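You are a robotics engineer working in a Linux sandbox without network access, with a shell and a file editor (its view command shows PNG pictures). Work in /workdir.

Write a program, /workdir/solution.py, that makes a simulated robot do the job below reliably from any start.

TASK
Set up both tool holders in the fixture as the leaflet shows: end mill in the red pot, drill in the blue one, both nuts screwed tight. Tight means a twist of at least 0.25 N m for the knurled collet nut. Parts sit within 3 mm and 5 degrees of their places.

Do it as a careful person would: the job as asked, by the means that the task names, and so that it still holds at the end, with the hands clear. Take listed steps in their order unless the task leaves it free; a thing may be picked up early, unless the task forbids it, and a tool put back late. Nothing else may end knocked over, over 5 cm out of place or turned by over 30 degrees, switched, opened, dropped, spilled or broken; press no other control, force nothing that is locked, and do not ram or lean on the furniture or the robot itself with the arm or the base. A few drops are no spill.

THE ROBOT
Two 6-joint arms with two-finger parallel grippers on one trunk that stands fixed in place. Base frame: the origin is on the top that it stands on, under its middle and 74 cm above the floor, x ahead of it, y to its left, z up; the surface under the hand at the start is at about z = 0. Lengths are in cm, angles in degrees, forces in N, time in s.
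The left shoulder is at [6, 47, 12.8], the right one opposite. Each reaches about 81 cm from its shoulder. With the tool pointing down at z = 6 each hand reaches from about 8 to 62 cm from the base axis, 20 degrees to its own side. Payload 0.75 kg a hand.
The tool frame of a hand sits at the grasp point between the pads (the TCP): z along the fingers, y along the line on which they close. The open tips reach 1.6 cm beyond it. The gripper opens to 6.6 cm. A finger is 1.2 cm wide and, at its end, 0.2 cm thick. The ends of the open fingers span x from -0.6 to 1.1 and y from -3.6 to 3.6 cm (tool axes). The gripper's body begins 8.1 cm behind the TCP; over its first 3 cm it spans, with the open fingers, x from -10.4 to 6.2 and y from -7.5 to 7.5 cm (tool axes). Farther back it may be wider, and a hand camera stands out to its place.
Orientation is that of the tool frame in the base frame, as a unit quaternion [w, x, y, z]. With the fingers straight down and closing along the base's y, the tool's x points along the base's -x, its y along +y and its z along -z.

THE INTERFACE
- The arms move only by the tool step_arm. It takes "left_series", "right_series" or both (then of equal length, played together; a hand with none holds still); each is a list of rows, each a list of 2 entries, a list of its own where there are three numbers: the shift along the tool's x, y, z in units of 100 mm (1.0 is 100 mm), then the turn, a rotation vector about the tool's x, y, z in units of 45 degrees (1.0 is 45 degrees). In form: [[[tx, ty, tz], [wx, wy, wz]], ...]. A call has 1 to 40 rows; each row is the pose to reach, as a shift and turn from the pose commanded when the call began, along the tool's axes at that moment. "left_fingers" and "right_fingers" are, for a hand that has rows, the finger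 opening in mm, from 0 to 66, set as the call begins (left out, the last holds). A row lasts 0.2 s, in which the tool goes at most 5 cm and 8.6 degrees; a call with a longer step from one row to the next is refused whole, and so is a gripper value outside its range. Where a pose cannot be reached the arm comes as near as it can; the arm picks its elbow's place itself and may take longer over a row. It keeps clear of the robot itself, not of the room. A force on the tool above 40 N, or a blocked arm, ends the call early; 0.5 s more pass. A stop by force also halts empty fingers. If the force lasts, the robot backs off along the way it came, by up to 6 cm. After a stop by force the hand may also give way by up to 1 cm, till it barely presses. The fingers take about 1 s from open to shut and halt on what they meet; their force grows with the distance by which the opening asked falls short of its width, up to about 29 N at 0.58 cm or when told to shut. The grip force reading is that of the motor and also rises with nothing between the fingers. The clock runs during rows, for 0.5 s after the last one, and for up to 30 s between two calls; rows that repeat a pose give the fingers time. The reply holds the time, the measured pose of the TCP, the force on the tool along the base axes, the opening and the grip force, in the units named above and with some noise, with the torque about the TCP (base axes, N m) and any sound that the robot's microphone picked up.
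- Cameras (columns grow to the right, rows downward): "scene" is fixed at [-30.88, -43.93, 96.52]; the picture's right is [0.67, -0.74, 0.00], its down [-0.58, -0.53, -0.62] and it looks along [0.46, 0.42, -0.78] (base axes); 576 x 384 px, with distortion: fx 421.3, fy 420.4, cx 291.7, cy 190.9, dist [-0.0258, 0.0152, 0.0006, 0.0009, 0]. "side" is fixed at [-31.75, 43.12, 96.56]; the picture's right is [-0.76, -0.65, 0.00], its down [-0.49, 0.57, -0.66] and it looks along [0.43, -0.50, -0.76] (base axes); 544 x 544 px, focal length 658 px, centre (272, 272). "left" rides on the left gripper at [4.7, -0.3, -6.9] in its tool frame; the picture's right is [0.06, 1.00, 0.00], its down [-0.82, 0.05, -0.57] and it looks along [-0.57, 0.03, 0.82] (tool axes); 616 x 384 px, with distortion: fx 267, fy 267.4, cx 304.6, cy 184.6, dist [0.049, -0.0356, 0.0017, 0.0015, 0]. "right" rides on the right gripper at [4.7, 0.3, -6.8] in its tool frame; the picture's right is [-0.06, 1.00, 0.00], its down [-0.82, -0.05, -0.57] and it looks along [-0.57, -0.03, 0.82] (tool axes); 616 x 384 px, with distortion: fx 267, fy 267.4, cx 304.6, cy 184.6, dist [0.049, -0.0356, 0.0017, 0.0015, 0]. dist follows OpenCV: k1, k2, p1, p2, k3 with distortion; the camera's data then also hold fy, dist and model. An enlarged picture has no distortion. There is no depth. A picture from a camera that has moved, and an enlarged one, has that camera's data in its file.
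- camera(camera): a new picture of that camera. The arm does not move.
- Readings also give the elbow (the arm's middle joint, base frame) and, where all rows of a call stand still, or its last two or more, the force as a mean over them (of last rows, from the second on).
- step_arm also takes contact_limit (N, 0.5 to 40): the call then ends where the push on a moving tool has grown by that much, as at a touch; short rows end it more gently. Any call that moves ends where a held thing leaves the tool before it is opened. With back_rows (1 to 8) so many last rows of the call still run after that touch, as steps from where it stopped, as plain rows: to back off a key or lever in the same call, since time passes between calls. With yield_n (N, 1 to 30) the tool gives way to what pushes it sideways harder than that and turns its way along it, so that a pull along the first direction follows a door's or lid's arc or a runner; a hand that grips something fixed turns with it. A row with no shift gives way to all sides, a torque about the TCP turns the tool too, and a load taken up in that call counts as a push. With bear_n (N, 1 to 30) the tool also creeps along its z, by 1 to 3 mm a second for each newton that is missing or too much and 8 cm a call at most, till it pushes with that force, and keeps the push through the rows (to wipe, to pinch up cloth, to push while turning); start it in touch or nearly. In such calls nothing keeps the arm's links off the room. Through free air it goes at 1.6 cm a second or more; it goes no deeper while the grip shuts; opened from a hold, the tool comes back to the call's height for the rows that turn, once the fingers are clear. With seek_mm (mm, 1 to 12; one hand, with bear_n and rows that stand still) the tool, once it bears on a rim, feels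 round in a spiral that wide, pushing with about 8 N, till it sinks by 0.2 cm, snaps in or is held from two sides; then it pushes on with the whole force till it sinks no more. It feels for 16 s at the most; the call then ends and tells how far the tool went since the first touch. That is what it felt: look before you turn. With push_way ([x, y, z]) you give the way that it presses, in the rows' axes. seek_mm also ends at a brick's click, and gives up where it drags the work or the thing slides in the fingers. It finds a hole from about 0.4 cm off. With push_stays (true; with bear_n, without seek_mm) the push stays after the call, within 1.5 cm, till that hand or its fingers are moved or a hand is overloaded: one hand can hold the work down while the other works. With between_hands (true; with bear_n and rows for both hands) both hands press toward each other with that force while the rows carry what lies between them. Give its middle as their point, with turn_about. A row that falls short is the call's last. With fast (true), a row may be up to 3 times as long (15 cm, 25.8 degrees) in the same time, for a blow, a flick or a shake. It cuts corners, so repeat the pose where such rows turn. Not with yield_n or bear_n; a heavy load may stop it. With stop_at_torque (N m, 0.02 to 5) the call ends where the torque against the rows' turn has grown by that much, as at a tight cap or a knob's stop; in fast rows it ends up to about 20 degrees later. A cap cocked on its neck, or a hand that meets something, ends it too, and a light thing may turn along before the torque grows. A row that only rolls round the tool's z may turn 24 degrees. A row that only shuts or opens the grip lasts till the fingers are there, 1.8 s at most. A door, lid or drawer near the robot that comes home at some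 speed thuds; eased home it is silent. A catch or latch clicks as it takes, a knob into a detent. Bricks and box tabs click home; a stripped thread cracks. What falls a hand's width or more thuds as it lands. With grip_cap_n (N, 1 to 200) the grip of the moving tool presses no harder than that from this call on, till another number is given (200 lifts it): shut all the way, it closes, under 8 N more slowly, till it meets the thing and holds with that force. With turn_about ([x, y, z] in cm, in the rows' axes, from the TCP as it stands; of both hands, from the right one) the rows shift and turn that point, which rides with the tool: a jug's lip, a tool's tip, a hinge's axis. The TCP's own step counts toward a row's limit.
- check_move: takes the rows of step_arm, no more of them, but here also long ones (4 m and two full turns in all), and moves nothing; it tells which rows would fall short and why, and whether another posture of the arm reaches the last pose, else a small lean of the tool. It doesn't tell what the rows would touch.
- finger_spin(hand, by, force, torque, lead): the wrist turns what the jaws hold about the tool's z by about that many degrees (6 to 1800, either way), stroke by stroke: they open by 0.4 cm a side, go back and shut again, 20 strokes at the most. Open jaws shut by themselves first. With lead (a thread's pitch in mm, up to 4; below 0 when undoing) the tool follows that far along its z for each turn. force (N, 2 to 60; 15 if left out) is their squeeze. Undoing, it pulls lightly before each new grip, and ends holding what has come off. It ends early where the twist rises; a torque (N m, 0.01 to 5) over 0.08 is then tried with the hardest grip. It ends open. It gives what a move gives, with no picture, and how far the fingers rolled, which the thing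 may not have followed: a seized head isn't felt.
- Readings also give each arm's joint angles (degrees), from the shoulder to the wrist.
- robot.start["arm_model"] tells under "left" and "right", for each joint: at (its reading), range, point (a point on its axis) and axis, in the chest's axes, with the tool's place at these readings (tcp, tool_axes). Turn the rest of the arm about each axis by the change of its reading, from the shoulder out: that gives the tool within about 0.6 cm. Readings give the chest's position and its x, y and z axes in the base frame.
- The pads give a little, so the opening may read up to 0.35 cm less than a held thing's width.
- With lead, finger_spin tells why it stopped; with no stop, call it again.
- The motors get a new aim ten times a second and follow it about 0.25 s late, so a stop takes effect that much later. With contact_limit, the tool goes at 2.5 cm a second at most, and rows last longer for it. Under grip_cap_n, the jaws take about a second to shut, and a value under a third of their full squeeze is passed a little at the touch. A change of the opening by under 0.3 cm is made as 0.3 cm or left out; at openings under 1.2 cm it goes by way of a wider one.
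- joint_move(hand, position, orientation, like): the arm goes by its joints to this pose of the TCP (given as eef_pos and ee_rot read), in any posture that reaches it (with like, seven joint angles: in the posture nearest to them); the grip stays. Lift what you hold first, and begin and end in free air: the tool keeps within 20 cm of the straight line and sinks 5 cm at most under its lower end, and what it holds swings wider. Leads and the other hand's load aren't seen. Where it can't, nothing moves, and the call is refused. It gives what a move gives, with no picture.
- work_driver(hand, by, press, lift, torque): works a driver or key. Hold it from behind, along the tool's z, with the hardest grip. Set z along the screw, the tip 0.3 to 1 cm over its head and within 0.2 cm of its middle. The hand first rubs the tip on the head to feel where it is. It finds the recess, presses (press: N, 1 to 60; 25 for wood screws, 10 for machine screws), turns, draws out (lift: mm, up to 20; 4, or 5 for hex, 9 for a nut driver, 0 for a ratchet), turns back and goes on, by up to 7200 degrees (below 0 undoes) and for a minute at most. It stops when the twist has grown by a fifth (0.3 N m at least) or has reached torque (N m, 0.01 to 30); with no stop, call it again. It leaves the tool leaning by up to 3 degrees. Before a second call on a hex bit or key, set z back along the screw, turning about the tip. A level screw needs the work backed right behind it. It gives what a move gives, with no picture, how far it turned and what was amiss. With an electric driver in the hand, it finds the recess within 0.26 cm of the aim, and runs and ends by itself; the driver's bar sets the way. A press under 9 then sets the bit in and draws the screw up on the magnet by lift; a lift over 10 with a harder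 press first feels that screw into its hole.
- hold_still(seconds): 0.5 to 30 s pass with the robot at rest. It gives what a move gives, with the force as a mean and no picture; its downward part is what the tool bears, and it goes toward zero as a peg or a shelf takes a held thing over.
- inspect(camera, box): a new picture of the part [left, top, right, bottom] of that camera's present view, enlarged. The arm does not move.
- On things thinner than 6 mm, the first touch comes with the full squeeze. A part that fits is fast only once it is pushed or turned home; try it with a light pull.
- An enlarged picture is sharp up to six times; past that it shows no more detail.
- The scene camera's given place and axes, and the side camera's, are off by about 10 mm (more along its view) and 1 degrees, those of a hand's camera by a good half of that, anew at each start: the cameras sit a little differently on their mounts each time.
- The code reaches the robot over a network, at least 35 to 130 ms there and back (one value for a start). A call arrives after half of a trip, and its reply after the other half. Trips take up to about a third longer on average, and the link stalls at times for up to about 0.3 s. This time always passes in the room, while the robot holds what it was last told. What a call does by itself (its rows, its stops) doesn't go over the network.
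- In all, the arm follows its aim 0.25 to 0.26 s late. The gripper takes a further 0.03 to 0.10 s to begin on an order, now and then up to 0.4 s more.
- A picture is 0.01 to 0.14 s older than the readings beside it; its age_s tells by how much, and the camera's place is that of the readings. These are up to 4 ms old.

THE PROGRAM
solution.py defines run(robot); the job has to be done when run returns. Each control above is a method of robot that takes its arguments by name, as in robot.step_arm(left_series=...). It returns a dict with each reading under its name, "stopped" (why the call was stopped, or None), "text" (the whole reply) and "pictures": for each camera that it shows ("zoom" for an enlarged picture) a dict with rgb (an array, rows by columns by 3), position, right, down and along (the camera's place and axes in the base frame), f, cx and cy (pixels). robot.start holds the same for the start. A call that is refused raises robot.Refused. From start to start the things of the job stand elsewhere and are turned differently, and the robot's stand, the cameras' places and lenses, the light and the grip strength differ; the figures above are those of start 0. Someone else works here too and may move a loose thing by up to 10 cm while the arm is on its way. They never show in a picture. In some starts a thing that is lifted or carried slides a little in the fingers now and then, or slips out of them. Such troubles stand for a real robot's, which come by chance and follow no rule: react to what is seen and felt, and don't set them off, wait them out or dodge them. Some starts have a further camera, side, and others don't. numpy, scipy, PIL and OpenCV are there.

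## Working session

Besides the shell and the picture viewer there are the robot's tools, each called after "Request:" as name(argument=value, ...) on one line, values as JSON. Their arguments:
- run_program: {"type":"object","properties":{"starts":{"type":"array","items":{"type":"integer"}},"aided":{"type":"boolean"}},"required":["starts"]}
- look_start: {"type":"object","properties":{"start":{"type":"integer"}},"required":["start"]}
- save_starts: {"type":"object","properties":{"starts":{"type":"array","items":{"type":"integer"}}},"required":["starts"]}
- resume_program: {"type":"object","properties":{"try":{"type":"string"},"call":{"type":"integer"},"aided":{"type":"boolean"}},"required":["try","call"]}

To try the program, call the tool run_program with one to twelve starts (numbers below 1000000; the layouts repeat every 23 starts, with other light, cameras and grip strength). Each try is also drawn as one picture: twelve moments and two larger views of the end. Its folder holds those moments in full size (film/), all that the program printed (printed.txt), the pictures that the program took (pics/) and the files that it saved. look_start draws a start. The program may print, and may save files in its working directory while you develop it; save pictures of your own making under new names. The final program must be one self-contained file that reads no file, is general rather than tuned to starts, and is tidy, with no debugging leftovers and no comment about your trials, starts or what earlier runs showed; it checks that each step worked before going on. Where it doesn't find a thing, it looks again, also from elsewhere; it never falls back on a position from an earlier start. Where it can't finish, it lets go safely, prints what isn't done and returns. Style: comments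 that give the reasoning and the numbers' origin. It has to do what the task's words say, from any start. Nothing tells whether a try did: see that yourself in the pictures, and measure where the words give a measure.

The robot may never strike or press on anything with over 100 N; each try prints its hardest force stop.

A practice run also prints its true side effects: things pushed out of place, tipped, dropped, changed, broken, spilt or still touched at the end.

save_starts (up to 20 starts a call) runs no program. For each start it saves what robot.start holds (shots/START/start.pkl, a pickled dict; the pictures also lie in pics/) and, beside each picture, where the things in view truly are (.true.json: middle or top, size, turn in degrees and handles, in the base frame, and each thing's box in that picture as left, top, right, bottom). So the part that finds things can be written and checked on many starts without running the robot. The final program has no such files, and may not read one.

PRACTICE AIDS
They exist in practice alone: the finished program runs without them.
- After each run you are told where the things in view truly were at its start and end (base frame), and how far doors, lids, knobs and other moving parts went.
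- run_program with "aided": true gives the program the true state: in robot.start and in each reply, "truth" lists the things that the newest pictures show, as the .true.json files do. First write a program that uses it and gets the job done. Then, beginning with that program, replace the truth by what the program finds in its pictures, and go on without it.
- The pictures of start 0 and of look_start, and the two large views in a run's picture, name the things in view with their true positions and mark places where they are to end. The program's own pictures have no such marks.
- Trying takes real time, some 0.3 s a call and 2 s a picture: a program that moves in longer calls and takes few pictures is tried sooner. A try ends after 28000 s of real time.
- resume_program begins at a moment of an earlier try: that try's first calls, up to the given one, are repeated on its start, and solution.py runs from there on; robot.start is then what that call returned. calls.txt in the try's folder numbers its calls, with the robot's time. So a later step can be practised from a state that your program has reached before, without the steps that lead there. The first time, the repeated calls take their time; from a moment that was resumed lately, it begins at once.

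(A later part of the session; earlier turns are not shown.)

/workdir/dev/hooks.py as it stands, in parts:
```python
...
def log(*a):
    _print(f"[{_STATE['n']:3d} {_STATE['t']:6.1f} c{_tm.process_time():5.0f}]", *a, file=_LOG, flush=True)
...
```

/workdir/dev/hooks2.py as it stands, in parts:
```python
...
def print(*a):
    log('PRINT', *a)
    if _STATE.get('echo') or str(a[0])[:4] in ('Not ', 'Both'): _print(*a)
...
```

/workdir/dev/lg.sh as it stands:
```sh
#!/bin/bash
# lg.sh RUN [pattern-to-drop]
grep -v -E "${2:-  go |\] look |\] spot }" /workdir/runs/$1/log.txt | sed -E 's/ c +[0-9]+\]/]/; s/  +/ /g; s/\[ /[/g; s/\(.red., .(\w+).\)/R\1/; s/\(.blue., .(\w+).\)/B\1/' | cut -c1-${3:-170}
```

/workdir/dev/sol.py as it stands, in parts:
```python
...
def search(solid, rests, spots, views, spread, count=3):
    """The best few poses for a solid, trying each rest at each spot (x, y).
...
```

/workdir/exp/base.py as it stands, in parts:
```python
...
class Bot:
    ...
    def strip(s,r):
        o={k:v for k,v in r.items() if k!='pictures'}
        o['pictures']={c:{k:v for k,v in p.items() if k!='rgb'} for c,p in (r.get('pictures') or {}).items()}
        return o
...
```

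Request:
run_program(starts=[0,2,6,7,9,10], aided=true)

```text
start 0: the program ran to its end; ended at 891 s after 455 calls; force stops 0; side effects: none; picture: runs/026_start0/film.png
truly, at the start (base frame, cm): tightening fixture middle [18.3, -9.0, 5.0], turned 0.0 degrees; tool holder middle [20.2, 17.2, 2.3], turned -130.0 degrees; red collet middle [9.7, -24.7, 2.5], turned -82.0 degrees; end mill middle [22.6, -23.0, 4.9], turned -82.0 degrees; tool holder middle [20.3, 23.9, 1.9], turned -6.0 degrees; blue collet middle [10.6, -31.6, 2.5], turned -82.0 degrees; twist drill middle [23.5, -29.9, 4.9], turned -82.0 degrees; knurled collet nut middle [16.2, -23.8, 3.3], turned -82.0 degrees; knurled collet nut middle [17.2, -30.7, 3.3], turned -82.0 degrees; collet board middle [16.3, -27.3, 1.2], turned -82.0 degrees
truly, at the end (base frame, cm): tightening fixture middle [18.3, -9.0, 5.0], turned 0.0 degrees; tool holder middle [13.8, -9.0, 8.4], turned -1.0 degrees; red collet middle [13.7, -9.1, 14.3], turned -91.0 degrees; end mill middle [13.8, -9.1, 15.5], turned -80.0 degrees; tool holder middle [22.8, -9.0, 8.4], turned -1.0 degrees; blue collet middle [22.7, -9.0, 14.3], turned -95.0 degrees; twist drill middle [22.7, -9.0, 15.5], turned -52.0 degrees; knurled collet nut middle [13.8, -9.0, 15.0], turned -84.0 degrees; knurled collet nut middle [22.8, -9.0, 15.0], turned -97.0 degrees; collet board middle [16.3, -27.3, 1.2], turned -82.0 degrees; tool set leaflet middle [44.6, -7.1, 13.3], turned -89.0 degrees
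Both tool holders are set up.

start 2: the program ran to its end; ended at 857 s after 550 calls; force stops 0; side effects: none; picture: runs/026_start2/film.png
truly, at the start (base frame, cm): tightening fixture middle [13.0, -4.0, 5.0], turned -90.0 degrees; tool holder middle [9.0, 10.9, 2.3], turned 99.0 degrees; red collet middle [12.2, -22.9, 2.5], turned -93.0 degrees; end mill middle [25.1, -23.5, 4.9], turned -93.0 degrees; tool holder middle [26.7, 18.2, 2.1], turned 98.0 degrees; blue collet middle [11.8, -29.9, 2.5], turned -93.0 degrees; twist drill middle [24.8, -30.5, 4.9], turned -93.0 degrees; knurled collet nut middle [18.8, -23.2, 3.3], turned -93.0 degrees; knurled collet nut middle [18.4, -30.2, 3.3], turned -93.0 degrees; collet board middle [18.2, -26.7, 1.2], turned -93.0 degrees; tool set leaflet middle [42.4, -8.0, 13.3], turned -81.0 degrees
truly, at the end (base frame, cm): tightening fixture middle [13.0, -4.0, 5.0], turned -90.0 degrees; tool holder middle [13.0, -8.5, 8.4], turned -91.0 degrees; red collet middle [13.0, 0.4, 14.3], turned -92.0 degrees; end mill middle [13.0, 0.4, 15.5], turned -63.0 degrees; tool holder middle [13.0, 0.5, 8.4], turned -91.0 degrees; blue collet middle [13.0, -8.5, 14.3], turned -85.0 degrees; twist drill middle [13.0, -8.5, 15.5], turned -49.0 degrees; knurled collet nut middle [13.0, 0.5, 15.0], turned -96.0 degrees; knurled collet nut middle [13.0, -8.5, 15.0], turned -144.0 degrees; collet board middle [18.2, -26.7, 1.2], turned -93.0 degrees; tool set leaflet middle [42.5, -8.1, 13.3], turned -81.0 degrees
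Both tool holders are set up.

start 6: the program ran to its end; ended at 784 s after 408 calls; force stops 0; side effects: none; picture: runs/026_start6/film.png
truly, at the start (base frame, cm): tightening fixture middle [15.5, -6.8, 5.0], turned -90.0 degrees; tool holder middle [10.1, 13.9, 3.1], turned -69.0 degrees; red collet middle [12.8, -22.6, 2.5], turned -86.0 degrees; end mill middle [25.7, -21.7, 4.9], turned -86.0 degrees; tool holder middle [29.2, 13.2, 2.3], turned 1.0 degrees; blue collet middle [13.2, -29.5, 2.5], turned -86.0 degrees; twist drill middle [26.2, -28.7, 4.9], turned -86.0 degrees; knurled collet nut middle [19.4, -22.1, 3.3], turned -86.0 degrees; knurled collet nut middle [19.8, -29.1, 3.3], turned -86.0 degrees; collet board middle [19.2, -25.6, 1.2], turned -86.0 degrees; tool set leaflet middle [42.7, -8.5, 13.3], turned -88.0 degrees
truly, at the end (base frame, cm): tightening fixture middle [15.5, -6.8, 5.0], turned -90.0 degrees; tool holder middle [15.5, -2.3, 8.4], turned 89.0 degrees; red collet middle [15.5, -2.3, 14.3], turned -25.0 degrees; end mill middle [15.5, -2.3, 15.5], turned -62.0 degrees; tool holder middle [15.5, -11.3, 8.4], turned -91.0 degrees; blue collet middle [15.5, -11.3, 14.3], turned -80.0 degrees; twist drill middle [15.5, -11.3, 15.5], turned -56.0 degrees; knurled collet nut middle [15.5, -11.3, 15.0], turned -64.0 degrees; knurled collet nut middle [15.5, -2.3, 15.0], turned -79.0 degrees; collet board middle [19.2, -25.6, 1.2], turned -86.0 degrees; tool set leaflet middle [43.1, -8.3, 13.3], turned -89.0 degrees
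Both tool holders are set up.

start 7: the program ran to its end; ended at 879 s after 445 calls; force stops 0; side effects: none; picture: runs/026_start7/film.png
truly, at the start (base frame, cm): tightening fixture middle [13.0, -4.0, 5.0], turned -90.0 degrees; tool holder middle [-3.6, 24.7, 2.1], turned -121.0 degrees; red collet middle [9.3, -20.3, 2.5], turned -89.0 degrees; end mill middle [22.3, -20.0, 4.9], turned -89.0 degrees; tool holder middle [25.3, 12.3, 6.5], turned -65.0 degrees; blue collet middle [12.2, -33.0, 1.7], turned -157.0 degrees; twist drill middle [22.5, -27.0, 4.9], turned -89.0 degrees; knurled collet nut middle [15.9, -20.1, 3.3], turned -89.0 degrees; knurled collet nut middle [16.1, -27.1, 3.3], turned -89.0 degrees; collet board middle [15.6, -23.6, 1.2], turned -89.0 degrees
truly, at the end (base frame, cm): tightening fixture middle [13.0, -4.0, 5.0], turned -90.0 degrees; tool holder middle [13.0, -8.5, 8.4], turned -91.0 degrees; red collet middle [13.0, 0.5, 14.3], turned -140.0 degrees; end mill middle [13.0, 0.5, 15.5], turned -68.0 degrees; tool holder middle [13.0, 0.5, 8.4], turned -91.0 degrees; blue collet middle [13.0, -8.5, 14.3], turned -141.0 degrees; twist drill middle [13.0, -8.5, 15.5], turned -62.0 degrees; knurled collet nut middle [13.0, -8.5, 15.0], turned -68.0 degrees; knurled collet nut middle [13.0, 0.5, 15.0], turned -89.0 degrees; collet board middle [15.6, -23.6, 1.2], turned -89.0 degrees
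Both tool holders are set up.

start 9: the program ran to its end; ended at 1137 s after 620 calls; force stops 0; side effects: none; picture: runs/026_start9/film.png
truly, at the start (base frame, cm): tightening fixture middle [13.0, -4.0, 5.0], turned -90.0 degrees; tool holder middle [14.0, 12.9, 3.4], turned 156.0 degrees; red collet middle [6.5, -27.7, 1.7], turned -136.0 degrees; end mill middle [24.8, -23.7, 4.9], turned -97.0 degrees; tool holder middle [28.4, 35.6, 2.3], turned -94.0 degrees; blue collet middle [11.0, -29.0, 2.5], turned -97.0 degrees; twist drill middle [23.9, -30.6, 4.9], turned -97.0 degrees; knurled collet nut middle [18.4, -22.9, 3.3], turned -97.0 degrees; knurled collet nut middle [17.5, -29.8, 3.3], turned -97.0 degrees; collet board middle [17.6, -26.3, 1.2], turned -97.0 degrees; tool set leaflet middle [41.5, -12.6, 13.3], turned -85.0 degrees
truly, at the end (base frame, cm): tightening fixture middle [13.0, -4.0, 5.0], turned -90.0 degrees; tool holder middle [13.0, -8.5, 8.4], turned -91.0 degrees; red collet middle [13.1, 0.5, 14.3], turned -150.0 degrees; end mill middle [13.1, 0.5, 15.5], turned -53.0 degrees; tool holder middle [13.0, 0.5, 8.4], turned -90.0 degrees; blue collet middle [13.0, -8.5, 14.3], turned -91.0 degrees; twist drill middle [13.0, -8.5, 15.5], turned -64.0 degrees; knurled collet nut middle [13.0, -8.5, 15.0], turned -99.0 degrees; knurled collet nut middle [13.1, 0.8, 17.2], turned -177.0 degrees; tool set leaflet middle [42.3, -12.2, 13.3], turned -88.0 degrees; collet board middle [17.6, -26.3, 1.2], turned -97.0 degrees; taper stand middle [21.0, 16.4, 4.3], turned -89.0 degrees
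Not done: nut for the red pot

start 10: the program ran to its end; ended at 1171 s after 613 calls; force stops 0; side effects: none; picture: runs/026_start10/film.png
truly, at the start (base frame, cm): tightening fixture middle [18.3, -3.6, 5.0], turned 14.0 degrees; tool holder middle [16.6, 11.3, 3.1], turned -144.0 degrees; red collet middle [11.2, -18.1, 2.5], turned -111.0 degrees; end mill middle [23.3, -22.8, 4.9], turned -111.0 degrees; tool holder middle [24.9, 9.9, 2.5], turned 139.0 degrees; blue collet middle [8.7, -24.6, 2.5], turned -111.0 degrees; twist drill middle [20.8, -29.3, 4.9], turned -111.0 degrees; knurled collet nut middle [17.4, -20.5, 3.3], turned -111.0 degrees; knurled collet nut middle [14.8, -27.0, 3.3], turned -111.0 degrees; collet board middle [15.7, -23.6, 1.2], turned -111.0 degrees
truly, at the end (base frame, cm): tightening fixture middle [18.3, -3.6, 5.0], turned 14.0 degrees; tool holder middle [22.7, -2.5, 8.4], turned -167.0 degrees; red collet middle [13.9, -4.7, 14.3], turned -111.0 degrees; end mill middle [13.9, -4.7, 15.5], turned -88.0 degrees; tool holder middle [13.9, -4.7, 8.4], turned -167.0 degrees; blue collet middle [22.7, -2.4, 14.3], turned -133.0 degrees; twist drill middle [22.7, -2.4, 15.5], turned -103.0 degrees; collet board middle [15.7, -23.6, 1.2], turned -111.0 degrees
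Both tool holders are set up.
```

```bash
cd /workdir; for s in 0 2 6 7 9 10; do echo "== $s"; grep -E "PRINT|!!|Traceback" runs/026_start$s/log.txt | grep -v "torque" | cut -c1-150; done; grep -E "\] roll 1 " runs/026_start0/log.txt | sed -E 's/ c +[0-9]+\]/]/; s/tcp \[[^]]*\]//; s/array//g; s/  +/ /g' | cut -c1-190
```

```text
== 0
[ 96  247.4 c   66] PRINT the holder for the red pot is no longer where it was
[455  890.8 c  114] PRINT Both tool holders are set up.
== 2
[550  856.7 c   85] PRINT Both tool holders are set up.
== 6
[408  784.3 c   91] PRINT Both tool holders are set up.
== 7
[119  289.5 c   64] !! step_arm None ["right hand out of reach, approached as far as the arm can: row 5 (row 5: the arm would meet the robot's body; s
[119  289.5 c   64] PRINT the right arm was stopped (out of reach)
[128  305.1 c   68] !! step_arm None ["right hand out of reach, approached as far as the arm can: row 6 (row 6: the arm would meet the robot's body; s
[128  305.1 c   68] PRINT the right arm was stopped (out of reach)
[139  324.5 c   73] !! step_arm None ["right hand out of reach, approached as far as the arm can: row 7 (row 7: the arm would meet the robot's body; s
[139  324.5 c   73] PRINT the right arm was stopped (out of reach)
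[148  340.9 c   76] !! step_arm None ["right hand out of reach, approached as far as the arm can: row 6 (row 6: the arm would meet the robot's body; s
[148  340.9 c   76] PRINT the right arm was stopped (out of reach)
[155  359.0 c   79] !! step_arm None ["right hand out of reach, approached as far as the arm can: row 6 (row 6: the arm would meet the robot's body; s
[155  359.0 c   80] PRINT the right arm was stopped (out of reach)
[445  878.5 c  116] PRINT Both tool holders are set up.
== 9
[ 97  248.3 c   62] !! step_arm stopped in row 6 (left hand): the held thing left the tool; the commanded pose is now the measured one []
[ 97  248.3 c   62] PRINT the left arm was stopped (stopped in row 6 (left hand): the held thing left the tool; the commanded pose is now the measured
[100  251.5 c   62] PRINT the holder for the red pot slipped out of the fingers
[124  295.3 c   70] PRINT the holder for the red pot is no longer where it was
[369  730.9 c  107] !! step_arm stopped in row 7 (right hand): the held thing left the tool; the commanded pose is now the measured one []
[369  730.9 c  107] PRINT the right arm was stopped (stopped in row 7 (right hand): the held thing left the tool; the commanded pose is now the measur
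[372  734.2 c  107] PRINT the nut for the red pot slipped out of the fingers
[385  757.5 c  111] !! step_arm stopped in row 8 (right hand): the held thing left the tool; the commanded pose is now the measured one ['heard: thud'
[385  757.5 c  111] PRINT the right arm was stopped (stopped in row 8 (right hand): the held thing left the tool; the commanded pose is now the measur
[388  760.8 c  111] PRINT the nut for the red pot slipped out of the fingers
[402  788.2 c  116] PRINT the fixture is not to be seen where it was
[414  804.4 c  118] PRINT the nut for the red pot did not go in
[429  827.0 c  119] PRINT the nut for the red pot did not go in
[449  854.4 c  121] PRINT the nut for the red pot did not go in
[475  905.2 c  128] PRINT the nut for the red pot did not go in
[515  968.5 c  136] PRINT the nut for the red pot did not go in
[521  978.1 c  136] PRINT the nut for the red pot did not go in
[527  988.5 c  138] PRINT the nut for the red pot did not go in
[533  997.9 c  138] PRINT the nut for the red pot did not go in
[570 1060.5 c  144] PRINT the nut for the red pot did not go in
[587 1085.4 c  147] PRINT the nut for the red pot did not go in
[601 1105.8 c  149] PRINT the nut for the red pot did not go in
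[620 1136.9 c  152] PRINT Not done: nut for the red pot
== 10
[ 94  236.0 c   52] !! step_arm stopped in row 9 (left hand): the held thing left the tool; the commanded pose is now the measured one []
[ 94  236.0 c   52] PRINT the left arm was stopped (stopped in row 9 (left hand): the held thing left the tool; the commanded pose is now the measured
[ 97  239.3 c   52] PRINT the holder for the blue pot slipped out of the fingers
[105  255.1 c   56] PRINT the holder for the blue pot is no longer where it was
[111  273.7 c   62] PRINT the holder for the blue pot is no longer where it was
[141  357.6 c   96] PRINT the holder for the blue pot is no longer where it was
[148  376.2 c  100] PRINT the holder for the blue pot is no longer where it was
[157  394.9 c  103] PRINT the holder for the blue pot is no longer where it was
[183  451.5 c  113] PRINT the holder for the blue pot did not go in
[194  470.8 c  115] PRINT the holder for the blue pot did not go in
[201  486.5 c  117] PRINT the holder for the blue pot did not go in
[208  502.4 c  119] PRINT the holder for the blue pot did not go in
[613 1171.0 c  163] PRINT Both tool holders are set up.
[316 673.9] roll 1 twist 0.12 lag 0.7 roll -58.2 w 4.01 28.6 F [-1. 1. -0.] [([18.3, -9.0, 5.0], 0, 0.0), ([22.8, -9.0, 15.1], 0, -84.0)]
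[318 675.3] roll 1 twist 0.07 lag 0.9 roll -57.4 w 4.01 28.5 F [-2. 1. 0.] [([18.3, -9.0, 5.0], 0, 0.0), ([22.8, -9.0, 15.1], 0, -85.0)]
[320 676.8] roll 1 twist 0.22 lag 1.4 roll -56.9 w 4.01 28.6 F [0. 1. 1.] [([18.3, -9.0, 5.0], 0, 0.0), ([22.8, -9.0, 15.1], 0, -85.0)]
[322 678.2] roll 1 twist 0.28 lag 1.6 roll -56.1 w 4.01 28.5 F [0. 1. 1.] [([18.3, -9.0, 5.0], 0, 0.0), ([22.8, -9.0, 15.1], 0, -86.0)]
[324 679.7] roll 1 twist 0.30 lag 1.8 roll -55.3 w 4.01 28.1 F [1. 1. 0.] [([18.3, -9.0, 5.0], 0, 0.0), ([22.8, -9.0, 15.0], 0, -87.0)]
[326 681.2] roll 1 twist 0.33 lag 2.0 roll -54.5 w 4.01 28.6 F [1. 1. 2.] [([18.3, -9.0, 5.0], 0, 0.0), ([22.8, -9.0, 15.0], 0, -88.0)]
[328 682.7] roll 1 twist 0.30 lag 1.7 roll -53.2 w 4.01 28.8 F [ 0. -0. 0.] [([18.3, -9.0, 5.0], 0, 0.0), ([22.8, -9.0, 15.0], 0, -89.0)]
[330 684.1] roll 1 twist 0.31 lag 2.0 roll -52.6 w 4.01 28.2 F [ 0. -1. -0.] [([18.3, -9.0, 5.0], 0, 0.0), ([22.8, -9.0, 15.0], 0, -90.0)]
[332 685.6] roll 1 twist 0.38 lag 2.1 roll -51.6 w 4.01 27.6 F [1. 2. 2.] [([18.3, -9.0, 5.0], 0, 0.0), ([22.8, -9.0, 15.0], 0, -91.0)]
[334 687.0] roll 1 twist 0.41 lag 2.3 roll -50.8 w 4.01 28.6 F [1. 2. 2.] [([18.3, -9.0, 5.0], 0, 0.0), ([22.8, -9.0, 15.0], 0, -91.0)]
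[336 688.5] roll 1 twist 0.46 lag 2.3 roll -49.8 w 4.01 28.6 F [ 1. -1. 1.] [([18.3, -9.0, 5.0], 0, 0.0), ([22.8, -9.0, 15.0], 0, -92.0)]
[338 690.0] roll 1 twist 0.46 lag 2.4 roll -48.9 w 4.01 27.9 F [1. 2. 2.] [([18.3, -9.0, 5.0], 0, 0.0), ([22.8, -9.0, 15.0], 0, -93.0)]
[340 691.4] roll 1 twist 0.56 lag 2.5 roll -48.0 w 4.01 28.1 F [2. 3. 3.] [([18.3, -9.0, 5.0], 0, 0.0), ([22.8, -9.0, 15.0], 0, -94.0)]
[342 692.9] roll 1 twist 0.54 lag 2.5 roll -47.0 w 4.01 28.0 F [ 1. -0. 1.] [([18.3, -9.0, 5.0], 0, 0.0), ([22.8, -9.0, 15.0], 0, -95.0)]
[344 694.3] roll 1 twist 0.58 lag 2.7 roll -46.2 w 4.0 28.2 F [2. 2. 2.] [([18.3, -9.0, 5.0], 0, 0.0), ([22.8, -9.0, 15.0], 0, -95.0)]
[346 695.8] roll 1 twist 0.58 lag 2.9 roll -45.4 w 4.01 27.9 F [ 2. -1. 2.] [([18.3, -9.0, 5.0], 0, 0.0), ([22.8, -9.0, 15.0], 0, -96.0)]
[348 697.2] roll 1 twist 0.60 lag 2.8 roll -44.3 w 4.01 28.0 F [-2. -6. 0.] [([18.3, -9.0, 5.0], 0, 0.0), ([22.8, -9.0, 15.0], 0, -97.0)]
[350 698.7] roll 1 twist 0.64 lag 3.2 roll -43.7 w 4.01 28.2 F [2. 0. 2.] [([18.3, -9.0, 5.0], 0, 0.0), ([22.8, -9.0, 15.0], 0, -97.0)]
[416 853.9] roll 1 twist 0.03 lag 0.8 roll -75.3 w 4.12 27.7 F [ 0. -2. -1.] [([18.3, -9.0, 5.0], 0, 0.0), ([13.8, -9.0, 15.1], 0, -73.0)]
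[418 855.4] roll 1 twist 0.13 lag 1.3 roll -74.8 w 4.12 28.1 F [ 1. -0. -0.] [([18.3, -9.0, 5.0], 0, 0.0), ([13.8, -9.0, 15.1], 0, -74.0)]
[420 856.9] roll 1 twist 0.21 lag 1.6 roll -74.1 w 4.12 28.1 F [0. 1. 1.] [([18.3, -9.0, 5.0], 0, 0.0), ([13.8, -9.0, 15.1], 0, -74.0)]
[422 858.3] roll 1 twist 0.25 lag 1.5 roll -73.0 w 4.12 27.7 F [-1. -5. 1.] [([18.3, -9.0, 5.0], 0, 0.0), ([13.8, -9.0, 15.1], 0, -75.0)]
[424 859.8] roll 1 twist 0.30 lag 1.4 roll -71.8 w 4.12 27.3 F [2. 4. 3.] [([18.3, -9.0, 5.0], 0, 0.0), ([13.8, -9.0, 15.1], 0, -76.0)]
[426 861.2] roll 1 twist 0.33 lag 1.8 roll -71.3 w 4.12 27.7 F [1. 1. 0.] [([18.3, -9.0, 5.0], 0, 0.0), ([13.8, -9.0, 15.1], 0, -77.0)]
[428 862.7] roll 1 twist 0.27 lag 2.1 roll -70.6 w 4.12 28.2 F [-1. -3. 0.] [([18.3, -9.0, 5.0], 0, 0.0), ([13.8, -9.0, 15.1], 0, -78.0)]
[430 864.2] roll 1 twist 0.31 lag 2.0 roll -69.5 w 4.12 28.3 F [ 0. -3. -0.] [([18.3, -9.0, 5.0], 0, 0.0), ([13.8, -9.0, 15.1], 0, -79.0)]
[432 865.7] roll 1 twist 0.41 lag 1.7 roll -68.2 w 4.12 27.8 F [2. 4. 4.] [([18.3, -9.0, 5.0], 0, 0.0), ([13.8, -9.0, 15.0], 0, -80.0)]
[434 867.3] roll 1 twist 0.37 lag 2.0 roll -67.5 w 4.12 27.9 F [ 1. -3. 1.] [([18.3, -9.0, 5.0], 0, 0.0), ([13.8, -9.0, 15.1], 0, -81.0)]
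[436 868.8] roll 1 twist 0.39 lag 2.1 roll -66.6 w 4.12 27.4 F [ 1. -2. -1.] [([18.3, -9.0, 5.0], 0, 0.0), ([13.8, -9.0, 15.1], 0, -82.0)]
[438 870.2] roll 1 twist 0.42 lag 2.3 roll -65.8 w 4.12 27.6 F [ 2. -2. 1.] [([18.3, -9.0, 5.0], 0, 0.0), ([13.8, -9.0, 15.1], 0, -82.0)]
[440 871.7] roll 1 twist 0.42 lag 2.6 roll -65.1 w 4.12 28.1 F [ 0. -4. -0.] [([18.3, -9.0, 5.0], 0, 0.0), ([13.8, -9.0, 15.1], 0, -83.0)]
[442 873.1] roll 1 twist 0.45 lag 2.5 roll -64.0 w 4.12 28.3 F [-0. -3. -0.] [([18.3, -9.0, 5.0], 0, 0.0), ([13.8, -9.0, 15.0], 0, -83.0)]
[444 874.6] roll 1 twist 0.45 lag 2.2 roll -62.7 w 4.12 28.3 F [2. 4. 3.] [([18.3, -9.0, 5.0], 0, 0.0), ([13.8, -9.0, 15.0], 0, -84.0)]
[446 876.0] roll 1 twist 0.44 lag 2.2 roll -61.7 w 4.12 27.9 F [2. 6. 6.] [([18.3, -9.0, 5.0], 0, 0.0), ([13.8, -9.0, 15.0], 0, -84.0)]
[448 877.5] roll 1 twist 0.44 lag 2.4 roll -60.8 w 4.12 28.0 F [ 1. -1. -1.] [([18.3, -9.0, 5.0], 0, 0.0), ([13.8, -9.0, 15.0], 0, -84.0)]
```

View /workdir/runs/026_start9/film.png

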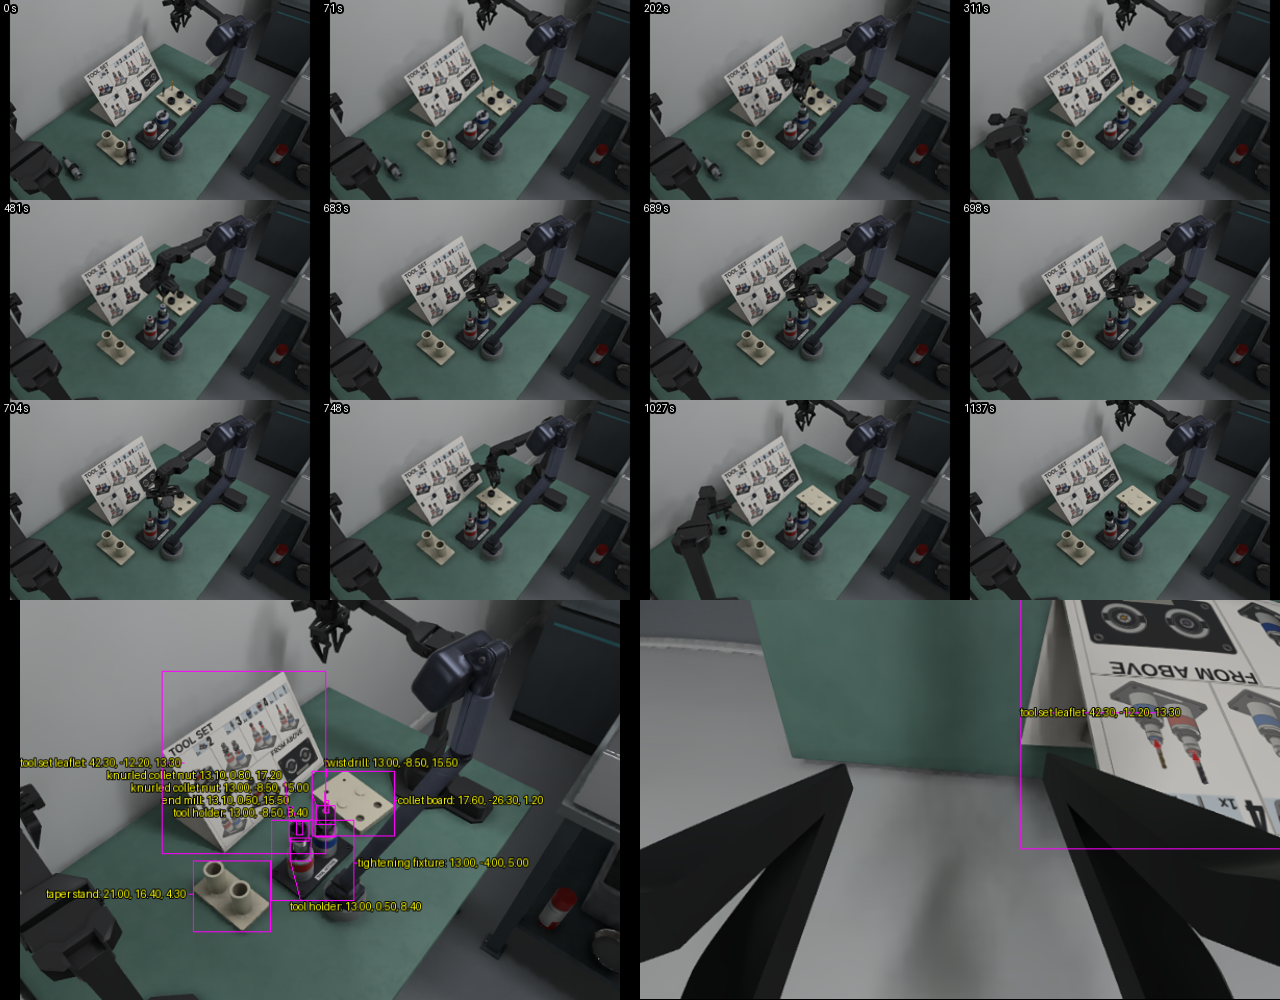

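```bash
cd /workdir; cat > dev/tq.py <<'EOF'
import re,sys
for run in sys.argv[1:]:
    L=[l for l in open(f'/workdir/runs/{run}/log.txt') if '] roll ' in l]; cur=[]; free=[]; n=0
    def out():
        if cur:
            print(run[-7:],'strokes',n,'free',free[-3:],'w',cur[0][3],cur[0][4],'|',' '.join(f'{c[0]*100:.0f}' for c in cur),'| roll %.0f nut %s fix %s'%(cur[-1][1]-cur[0][1],[cur[0][2],cur[-1][2]],{c[5] for c in cur}))
    for l in L:
        m=re.search(r'roll (\S+) twist (\S+) lag (\S+) .* roll (\S+) w (\S+) (\S+) F \[.*?\] (.*)',l)
        a=float(m.group(1)); t=eval(m.group(7)) if m.group(7).strip() else []
        if a==1: cur.append((float(m.group(2)),float(m.group(4)),t[1][2] if len(t)>1 else None,m.group(5),m.group(6),t[0][2] if t else None))
        else:
            if cur: out(); cur=[]; free=[]; n=0
            if a>20: free.append(float(m.group(2))); n+=1
    out()
EOF
python3 dev/tq.py 026_start{0,2,6,7,9,10}; bash dev/lg.sh 026_start9 "  go |\] look |\] spot |nudge|fingers|turning_plan|\] roll|settle|CHECKP" 175 | awk -F'[][ ]+' '$2>=360 && $2<=480'
```

```text
_start0 strokes 7 free [0.02, 0.03, -0.1] w 4.01 28.6 | 12 7 22 28 30 33 30 31 38 41 46 46 56 54 58 58 60 64 | roll 14 nut [-84.0, -97.0] fix {0.0}
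_start0 strokes 7 free [0.08, 0.05, -0.06] w 4.12 27.7 | 3 13 21 25 30 33 27 31 41 37 39 42 42 45 45 44 44 | roll 14 nut [-73.0, -84.0] fix {0.0}
_start2 strokes 7 free [0.09, 0.05, -0.09] w 4.13 21.6 | 6 8 20 24 17 25 26 28 24 30 26 21 23 23 21 17 15 18 14 1 6 11 6 7 6 17 17 22 28 30 | roll 28 nut [-131.0, -139.0] fix {-90.0}
_start2 strokes 1 free [-0.09] w 4.03 21.7 | 6 27 39 42 35 45 51 38 42 44 38 40 | roll 9 nut [-139.0, -144.0] fix {-90.0}
_start2 strokes 7 free [0.05, 0.03, -0.17] w 4.14 21.5 | 7 11 17 20 19 19 31 28 23 23 19 21 21 18 21 16 3 9 9 6 6 12 16 19 26 28 34 30 33 35 | roll 28 nut [-79.0, -89.0] fix {-90.0}
_start2 strokes 1 free [-0.1] w 4.09 20.8 | 9 8 19 32 30 5 6 9 8 15 14 18 20 22 24 25 29 24 33 34 35 16 22 28 44 50 60 59 67 72 | roll 27 nut [-88.0, -96.0] fix {-90.0}
_start6 strokes 7 free [0.08, 0.04, -0.19] w 4.03 20.6 | 5 11 8 22 30 33 32 36 39 39 42 46 50 50 54 50 45 46 49 | roll 16 nut [-52.0, -64.0] fix {-90.0}
_start6 strokes 7 free [0.09, 0.07, -0.05] w 4.03 20.8 | 6 11 23 35 33 35 36 40 45 41 47 41 43 48 44 47 39 | roll 14 nut [-71.0, -79.0] fix {-90.0}
_start7 strokes 7 free [0.06, 0.07, -0.24] w 4.0 31.6 | 4 13 11 23 30 37 40 46 43 50 47 51 52 52 57 | roll 12 nut [-58.0, -68.0] fix {-90.0}
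_start7 strokes 7 free [0.05, 0.05, -0.26] w 4.0 32.1 | 2 2 4 19 37 36 41 46 52 47 55 58 67 61 63 | roll 12 nut [-78.0, -89.0] fix {-90.0}
_start9 strokes 7 free [0.06, 0.06, -0.12] w 3.99 31.3 | 3 12 4 25 23 30 29 29 32 33 43 43 48 47 51 55 62 62 66 | roll 16 nut [-85.0, -99.0] fix {-90.0}
start10 strokes 7 free [0.04, 0.01, -0.05] w 4.12 31.7 | 7 17 19 19 24 28 28 25 36 30 33 36 37 33 33 25 31 23 24 25 7 7 7 7 9 19 17 27 28 33 | roll 28 nut [-79.0, -90.0] fix {14.0}
start10 strokes 1 free [-0.07] w 4.01 31.4 | 6 20 45 49 51 52 55 46 50 49 48 | roll 8 nut [-90.0, -94.0] fix {14.0}
start10 strokes 7 free [0.08, 0.09, -0.17] w 3.99 31.7 | 5 12 25 29 33 35 45 41 43 44 51 49 53 56 61 | roll 12 nut [-109.0, -119.0] fix {14.0}
[362 716.8] inspect Bnut True [-0.01 0.01 13.9 ] tilt 0.7 yaw 4 (0.74, 357, 0.08) ag 0.63 TRUE foot 13.8 off 0.1 tilt 0 yaw -9 fix [13.0, -4.0] -90.0
[362 716.8] choose Rnut True right (1.4, 4.12, 0.9) open 6.1 foot [0. 0. 2.1] slant 0.0 side 0.0
[364 722.4] confirm True [17.52 -29.78 2.09] tilt 0.1 (0.76, 195, 0.03) TRUE d [-0.02 -0.02 0.01] tilt 0
[368 727.9] measure foot [-0.04 -0. 2.25] slant -0.8 side 0.1 | [17.45 -29.8 4.96] tilt 0.5 alike 1* w 4.06 TRUE d [-0.05 -0.09 0.04] tilt 0
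[369 730.9] !! step_arm stopped in row 7 (right hand): the held thing left the tool; the commanded pose is now the measured one []
[369 730.9] PRINT the right arm was stopped (stopped in row 7 (right hand): the held thing left the tool; the commanded pose is now the measured one)
[378 742.9] find Rnut [21.85 -27.12 3.28] [21.85 -27.12 2.08] tilt 0.0
[378 742.9] choose Rnut True right (1.4, 4.12, 0.9) open 6.1 foot [0. 0. 2.1] slant 0.0 side 0.0
[380 747.9] confirm True [21.78 -27.07 2.09] tilt 0.2 (0.71, 195, 0.01) TRUE d [0.02 -0.02 0.01] tilt 0
[384 754.2] measure foot [-0.07 0.01 2.34] slant -0.3 side 0.1 | [21.86 -27.08 5.06] tilt 0.6 alike 1* w 4.03 TRUE d [0.05 -0.11 0.04] tilt 0
[385 757.5] !! step_arm stopped in row 8 (right hand): the held thing left the tool; the commanded pose is now the measured one ['heard: thud']
[385 757.5] PRINT the right arm was stopped (stopped in row 8 (right hand): the held thing left the tool; the commanded pose is now the measured one)
[394 771.9] find Rnut [21.91 -34.96 2. ] [21.91 -34.96 0.8 ] tilt 0.0
[394 771.9] choose Rnut True right (1.4, 4.12, 0.9) open 6.1 foot [0. 0. 2.1] slant 0.0 side 0.0
[396 776.2] confirm True [21.7 -34.89 0.85] tilt 0.1 (0.44, 198, 0.02) TRUE d [0.2 -0.11 0.15] tilt 123
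[400 782.5] measure foot [0.26 -0. 2.28] slant 14.3 side -0.0 | [21.5 -35.26 3.77] tilt 14.5 alike 1* w 3.99 TRUE d [-0.03 -0.14 0.27] tilt 124
[402 788.2] measure foot [0.07 -0.01 2.14] slant -0.7 side 0.0 | [12.95 0.66 21.14] tilt 14.7 alike 2* w 3.99 TRUE d [0.08 0.04 -0.01] tilt 110
[402 788.2] PRINT the fixture is not to be seen where it was
[405 791.9] measure foot [0.07 -0.01 2.14] slant -0.7 side 0.0 | [12.9 0.46 24.04] tilt 14.5 alike 2 w 3.99 TRUE d [0.04 0.04 -0. ] tilt 110
[409 797.4] measure foot [-0.69 0.01 1.52] slant -52.4 side 0.0 | [12.96 1.11 21.34] tilt 51.2 alike 1* w 3.99 TRUE d [0.15 0.32 -0.3 ] tilt 129
[410 797.4] measure foot [-0.69 0.02 1.51] slant -52.4 side 0.1 | [12.97 1.12 21.36] tilt 51.3 alike 2* w 3.99 TRUE d [0.14 0.31 -0.21] tilt 129
[411 797.4] measure foot [-0.68 0.02 1.51] slant -52.4 side 0.1 | [12.97 1.14 21.37] tilt 51.3 alike 2 w 3.99 TRUE d [0.13 0.29 -0.22] tilt 129
[412 797.4] measure foot [-0.69 0.02 1.51] slant -52.4 side 0.1 | [12.97 1.14 21.38] tilt 51.4 alike 2 w 3.99 TRUE d [0.13 0.29 -0.22] tilt 129
[414 804.4] lower 6.65 short 3.69 tcp [12.9 -0.35 20.73] F [0.4, 6.2, 23.4]
[414 804.4] PRINT the nut for the red pot did not go in
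[417 807.8] measure foot [-0.69 0.02 1.51] slant -52.4 side 0.1 | [12.99 0.34 23.3 ] tilt 54.8 alike 2 w 3.99 TRUE d [0.11 0.34 -0.19] tilt 125
[419 812.8] measure foot [-0.69 0.01 1.51] slant -52.4 side 0.1 | [12.95 0.24 21.21] tilt 0.2 alike 2 w 3.99 TRUE d [0.05 -0.04 -0.41] tilt 180
[420 816.9] lower 5.71 short 0.87 tcp [13.8 0.18 17.84] F [8.4, 7.2, 16.6]
[421 816.9] measure foot [-0.7 0. 1.5] slant -52.4 side 0.1 | [13.03 0.36 16.34] tilt 1.0 alike 2 w 3.99 TRUE d [0.06 0.06 -0.34] tilt 180
[429 827.0] lower 1.86 short 1.74 tcp [13.49 0.23 17.69] F [9.8, 2.2, 31.1]
[429 827.0] PRINT the nut for the red pot did not go in
[432 831.5] measure foot [-1.1 0. 1.62] slant -58.4 side 0.3 | [12.14 0.59 21.95] tilt 4.0 alike 1* w 3.99 TRUE d [0.03 0.06 0.15] tilt 178
[434 833.8] measure foot [-0.69 -0.02 1.38] slant -55.3 side 0.1 | [12.96 0.45 21.4 ] tilt 2.9 alike 2* w 3.99 TRUE d [-0.02 0.06 -0.4 ] tilt 178
[436 836.5] measure foot [-0.7 -0.02 1.37] slant -55.3 side 0.1 | [12.81 0.43 21.54] tilt 0.3 alike 2 w 3.99 TRUE d [-0. 0.07 -0.34] tilt 178
[437 840.7] lower 6.04 short 0.79 tcp [13.43 0.4 17.65] F [7.4, 8.3, 15.4]
[438 840.7] measure foot [-0.7 -0.02 1.38] slant -55.2 side 0.1 | [12.67 0.46 16.33] tilt 1.3 alike 2 w 3.99 TRUE d [0.01 0.06 -0.33] tilt 179
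[449 854.4] lower 1.59 short 1.63 tcp [14.11 0.35 17.48] F [-0.9, 9.9, 35.1]
[449 854.4] PRINT the nut for the red pot did not go in
[452 859.0] measure foot [-0.5 -0.01 1.62] slant -48.9 side 0.2 | [14.23 0.38 22.36] tilt 7.8 alike 1* w 3.99 TRUE d [0.17 0.05 -0.05] tilt 176
[454 864.7] measure foot [-0.49 -0.02 1.62] slant -48.8 side 0.3 | [-0.29 -22.95 8.75] tilt 73.8 alike 2* w 3.99 TRUE d [0.17 0. 0.12] tilt 101
[458 872.9] put_down Rnut [0.08 -21.76 2.06] tilt 90.0
[462 878.7] find Rnut [-1.04 -20.57 1.87] [-0.12 -21.34 1.89] tilt 91.0
[462 878.7] choose Rnut True right (1.4, 4.12, 0.9) open 6.1 foot [-1.32 0. 1.18] slant -70.0 side 0.0
[464 883.4] confirm True [-0.09 -21.54 1.66] tilt 88.8 (0.5, 179, 0.1) TRUE d [0.04 0.2 0.31] tilt 90
[469 890.9] measure foot [-1.36 -0.02 0.92] slant -69.7 side 0.1 | [0.04 -21.69 4.94] tilt 88.8 alike 1* w 3.99 TRUE d [-0.09 0.16 0.14] tilt 90
[471 897.9] measure foot [-1.37 -0.05 0.92] slant -69.9 side 0.4 | [12.91 0.38 20.85] tilt 0.6 alike 2* w 3.99 TRUE d [0.2 0.01 0.25] tilt 178
[472 901.9] lower 5.35 short 0.28 tcp [13.36 0.46 17.38] F [2.6, 4.0, 5.4]
[473 901.9] measure foot [-1.38 -0.05 0.92] slant -69.9 side 0.4 | [12.97 0.38 15.79] tilt 0.5 alike 2 w 3.99 TRUE d [0.24 0.11 0.21] tilt 178
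[475 905.2] lower 1.30 short 1.28 tcp [13.39 0.47 17.39] F [5.0, 2.8, 15.7]
[475 905.2] PRINT the nut for the red pot did not go in
[478 909.3] measure foot [-1.38 -0.05 0.93] slant -69.8 side 0.4 | [12.87 0.47 21.91] tilt 1.3 alike 2 w 3.99 TRUE d [0.21 0.15 0.19] tilt 180
[480 911.3] measure foot [-1.38 -0.06 0.93] slant -69.8 side 0.4 | [12.91 0.55 20.83] tilt 0.2 alike 2 w 3.99 TRUE d [0.19 0.06 0.17] tilt 178
```

```bash
cd /workdir; bash dev/lg.sh 026_start7 "\] spot |nudge|fingers|\] roll|CHECKP" 200 | awk -F'[][ ]+' '$2>=108 && $2<=170' | sed -E 's/err \[[^]]*\] dq \[[^]]*\]//' | head -70; grep -m1 -o "would meet.*" runs/026_start7/log.txt
```

```text
[108 269.0] settle 0.04 miss [-0.04 -0.01 0.28] n 3
[109 271.0] go r v 2 tcp [13.4 0.6 14.01]  F [0. 5. 11.] M -0.03
[109 271.0] lower 1.02 short 0.11 tcp [13.4 0.6 14.01] F [0.4, 4.7, 10.6]
[112 275.5] go r v 10 tcp [13.48 0.74 21.16]  F [-2. -14. -7.] M -0.07
[112 275.5] turning_plan room 2.7 sweep 90
[113 277.9] go r v 20.0 tcp [13.11 0.48 21.4 ]  F [3. 16. 4.] M 0.02
[114 277.9] look 33 right tcp [13.14 0.5 21.38] q [79. 25. 58. 6. 97. -37.] anch True (0.9, 111, 0.05)
[115 281.9] go r v 20.0 tcp [13.71 0.24 21.45]  F [1. 6. -2.] M 0.04
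[116 281.9] look 34 right tcp [13.76 0.23 21.41] q [79. 24. 58. 6. 97. 52.] anch True (0.84, 121, 0.05)
[116 281.9] inspect Rholder True [-0.06 0.07 1.8 ] tilt 0.3 yaw 0 (0.76, 424, 0.04) ag 9.00 TRUE foot 1.9 off 0.5 tilt 0 yaw 0 fix [13.0, -4.0] -90.0
[116 281.9] choose Bcollet True right (2.75, 2.53, 0.5) open 4.5 foot [0.35 0. 3.85] slant 0.0 side 0.0
[117 287.6] go r v 20.0 tcp [12.52 -33.39 10.74]  F [-1. -0. 5.] M 0.05
[118 287.6] look 35 right tcp [12.54 -33.43 10.71] q [62. -38. 146. 6. 72. 76.] anch False (0.0, 0, 0.0)
[118 287.6] confirm True [12.42 -33.36 -0.07] tilt 0.3 (0.71, 186, 0.03) TRUE d [-0.23 0.37 0.07] tilt 0
[119 289.5] !! step_arm None ["right hand out of reach, approached as far as the arm can: row 5 (row 5: the arm would meet the robot's body; short by 0.6 cm and 0.0 degrees)"]
[119 289.5] go r v 7 tcp [12.82 -33.49 6.13]  F [-0. 0. 6.] M 0.03
[119 289.5] PRINT the right arm was stopped (out of reach)
[121 292.5] go r v 10 tcp [12.93 -33.62 12.74]  F [-1. 2. -7.] M -0.07
[122 295.2] go r v 20 tcp [13.01 -26.69 29.42]  F [-5. -5. -7.] M -0.15
[123 295.2] look 36 right tcp [13.04 -26.72 29.4 ] q [49. -18. 101. 30. 114. 94.] anch True (0.94, 126, 0.11)
[124 298.7] go r v 20 tcp [9.98 -24.2 14.4 ]  F [0. 2. 5.] M 0.02
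[125 298.7] look 37 right tcp [9.96 -24.25 14.41] q [79. -2. 113. 5. 98. 114.] anch False (0.0, 0, 0.0)
[125 298.7] find Bcollet [12.53 -33.53 1.7 ] [12.53 -33.53 0. ] tilt 0.0
[125 298.7] choose Bcollet True right (2.75, 2.53, 0.5) open 4.5 foot [0.35 0. 3.85] slant 0.0 side 0.0
[126 303.0] go r v 20.0 tcp [12.8 -33.7 10.85]  F [3. 7. 3.] M 0.04
[127 303.0] look 38 right tcp [12.8 -33.74 10.83] q [61. -38. 146. 6. 72. 76.] anch False (0.0, 0, 0.0)
[127 303.0] confirm True [12.42 -33.37 0.04] tilt 0.4 (0.72, 184, 0.03) TRUE d [-0.22 0.36 -0.04] tilt 0
[128 305.1] !! step_arm None ["right hand out of reach, approached as far as the arm can: row 6 (row 6: the arm would meet the robot's body; short by 0.6 cm and 0.0 degrees)"]
[128 305.1] go r v 7 tcp [12.65 -33.18 5.96]  F [0. -1. 6.] M 0.04
[128 305.1] PRINT the right arm was stopped (out of reach)
[130 307.9] go r v 10 tcp [12.59 -33.32 12.57]  F [1. 2. -6.] M 0.01
[131 310.7] go r v 20 tcp [9.7 -24.6 29.13]  F [-2. -5. -6.] M -0.1
[132 310.7] look 39 right tcp [9.68 -24.65 29.13] q [62. -20. 101. 26. 109. 103.] anch True (0.9, 149, 0.08)
[133 313.7] go r v 20 tcp [13.25 -24.83 18.29]  F [1. 1. 4.] M 0.09
[134 313.7] look 40 right tcp [13.21 -24.88 18.28] q [63. -8. 111. 14. 100. 104.] anch False (0.0, 0, 0.0)
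[135 317.8] go r v 20 tcp [7.55 -29.99 14.54]  F [1. 7. 2.] M -0.06
[136 317.8] look 41 right tcp [7.57 -30.04 14.52] q [92. -26. 132. -2. 87. 94.] anch False (0.75, 8, 0.13)
[136 317.8] find Bcollet [12.42 -33.33 1.7 ] [12.42 -33.33 0. ] tilt 0.0
[136 317.8] choose Bcollet True right (2.75, 2.53, 0.5) open 4.5 foot [0.35 0. 3.85] slant 0.0 side 0.0
[137 322.2] go r v 20.0 tcp [12.69 -33.1 10.79]  F [2. 6. 3.] M -0.06
[138 322.2] look 42 right tcp [12.76 -33.12 10.79] q [62. -37. 145. 6. 71. 29.] anch False (0.0, 0, 0.0)
[138 322.2] confirm True [12.45 -33.36 0. ] tilt 0.1 (0.7, 184, 0.03) TRUE d [-0.25 0.36 -0. ] tilt 0
[139 324.5] !! step_arm None ["right hand out of reach, approached as far as the arm can: row 7 (row 7: the arm would meet the robot's body; short by 0.8 cm and 0.0 degrees)"]
[139 324.5] go r v 7 tcp [12.6 -33.08 5.2 ]  F [1. -0. 5.] M 0.05
[139 324.5] PRINT the right arm was stopped (out of reach)
[141 327.3] go r v 10 tcp [12.53 -33.21 12.01]  F [-1. 3. -5.] M -0.01
[142 330.7] go r v 20 tcp [6.32 -34.61 23.46]  F [-1. 3. -4.] M -0.1
[143 330.7] shift_fixture [13.17 -4.88] -90.3 TRUE [(array([13., -4., 5.]), 0, -90.0)]
[143 330.7] look 43 right tcp [6.34 -34.64 23.49] q [55. -65. 135. 24. 89. 86.] anch True (0.93, 189, 0.3)
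[144 334.5] go r v 20 tcp [10.05 -29.82 14.49]  F [0. -6. -2.] M 0.01
[145 334.5] look 44 right tcp [9.99 -29.82 14.49] q [78. -28. 133. 4. 83. 136.] anch False (0.0, 0, 0.0)
[145 334.5] find Bcollet [12.56 -33.49 1.7 ] [12.56 -33.49 0. ] tilt 0.0
[145 334.5] choose Bcollet True right (2.75, 2.53, 0.5) open 4.5 foot [0.35 0. 3.85] slant 0.0 side 0.0
[146 338.9] go r v 20.0 tcp [12.92 -33.48 10.76]  F [3. 6. 3.] M 0.01
[147 338.9] look 45 right tcp [12.92 -33.55 10.75] q [61. -37. 146. 6. 72. 75.] anch False (0.0, 0, 0.0)
[147 338.9] confirm True [12.42 -33.35 -0.02] tilt 0.1 (0.72, 181, 0.01) TRUE d [-0.22 0.35 0.02] tilt 0
[148 340.9] !! step_arm None ["right hand out of reach, approached as far as the arm can: row 6 (row 6: the arm would meet the robot's body; short by 1.0 cm and 0.0 degrees)"]
[148 340.9] go r v 7 tcp [12.79 -33.58 6.33]  F [-1. 0. 4.] M 0.02
[148 340.9] PRINT the right arm was stopped (out of reach)
[149 343.7] go r v 20 tcp [9.76 -31.98 27.43]  F [1. 1. -5.] M -0.07
[150 343.7] look 46 right tcp [9.69 -32. 27.44] q [60. -44. 118. 17. 99. 111.] anch False (0.62, 13, 0.03)
[151 347.2] go r v 20 tcp [7.54 -28.64 13.79]  F [1. -1. 5.] M 0.02
[152 347.2] look 47 right tcp [7.53 -28.69 13.75] q [98. -24. 133. -7. 83. 162.] anch False (0.0, 0, 0.0)
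[152 347.2] find Bcollet [12.55 -33.37 1.7 ] [12.55 -33.37 0. ] tilt 0.0
[152 347.2] choose Bcollet True right (2.75, 2.53, 0.5) open 4.5 foot [1.29 0. 3.68] slant 20.0 side 0.0
[153 356.7] go r v 20.0 tcp [14.68 -34.3 10.39]  F [0. 0. 4.] M 0.12
[154 356.7] look 48 right tcp [14.68 -34.23 10.38] q [31. -29. 144. 24. 77. -128.] anch False (0.71, 7, 0.07)
[154 356.7] confirm True [12.37 -33.36 0. ] tilt 0.1 (0.8, 198, 0.02) TRUE d [-0.17 0.37 -0. ] tilt 0
[155 359.0] !! step_arm None ["right hand out of reach, approached as far as the arm can: row 6 (row 6: the arm would meet the robot's body; short by 0.6 cm and 0.0 degrees)"]
[155 359.0] go r v 7 tcp [13.11 -33.81 5.92]  F [1. -1. 6.] M 0.1
would meet the robot's body; short by 0.6 cm and 0.0 degrees)"]
```

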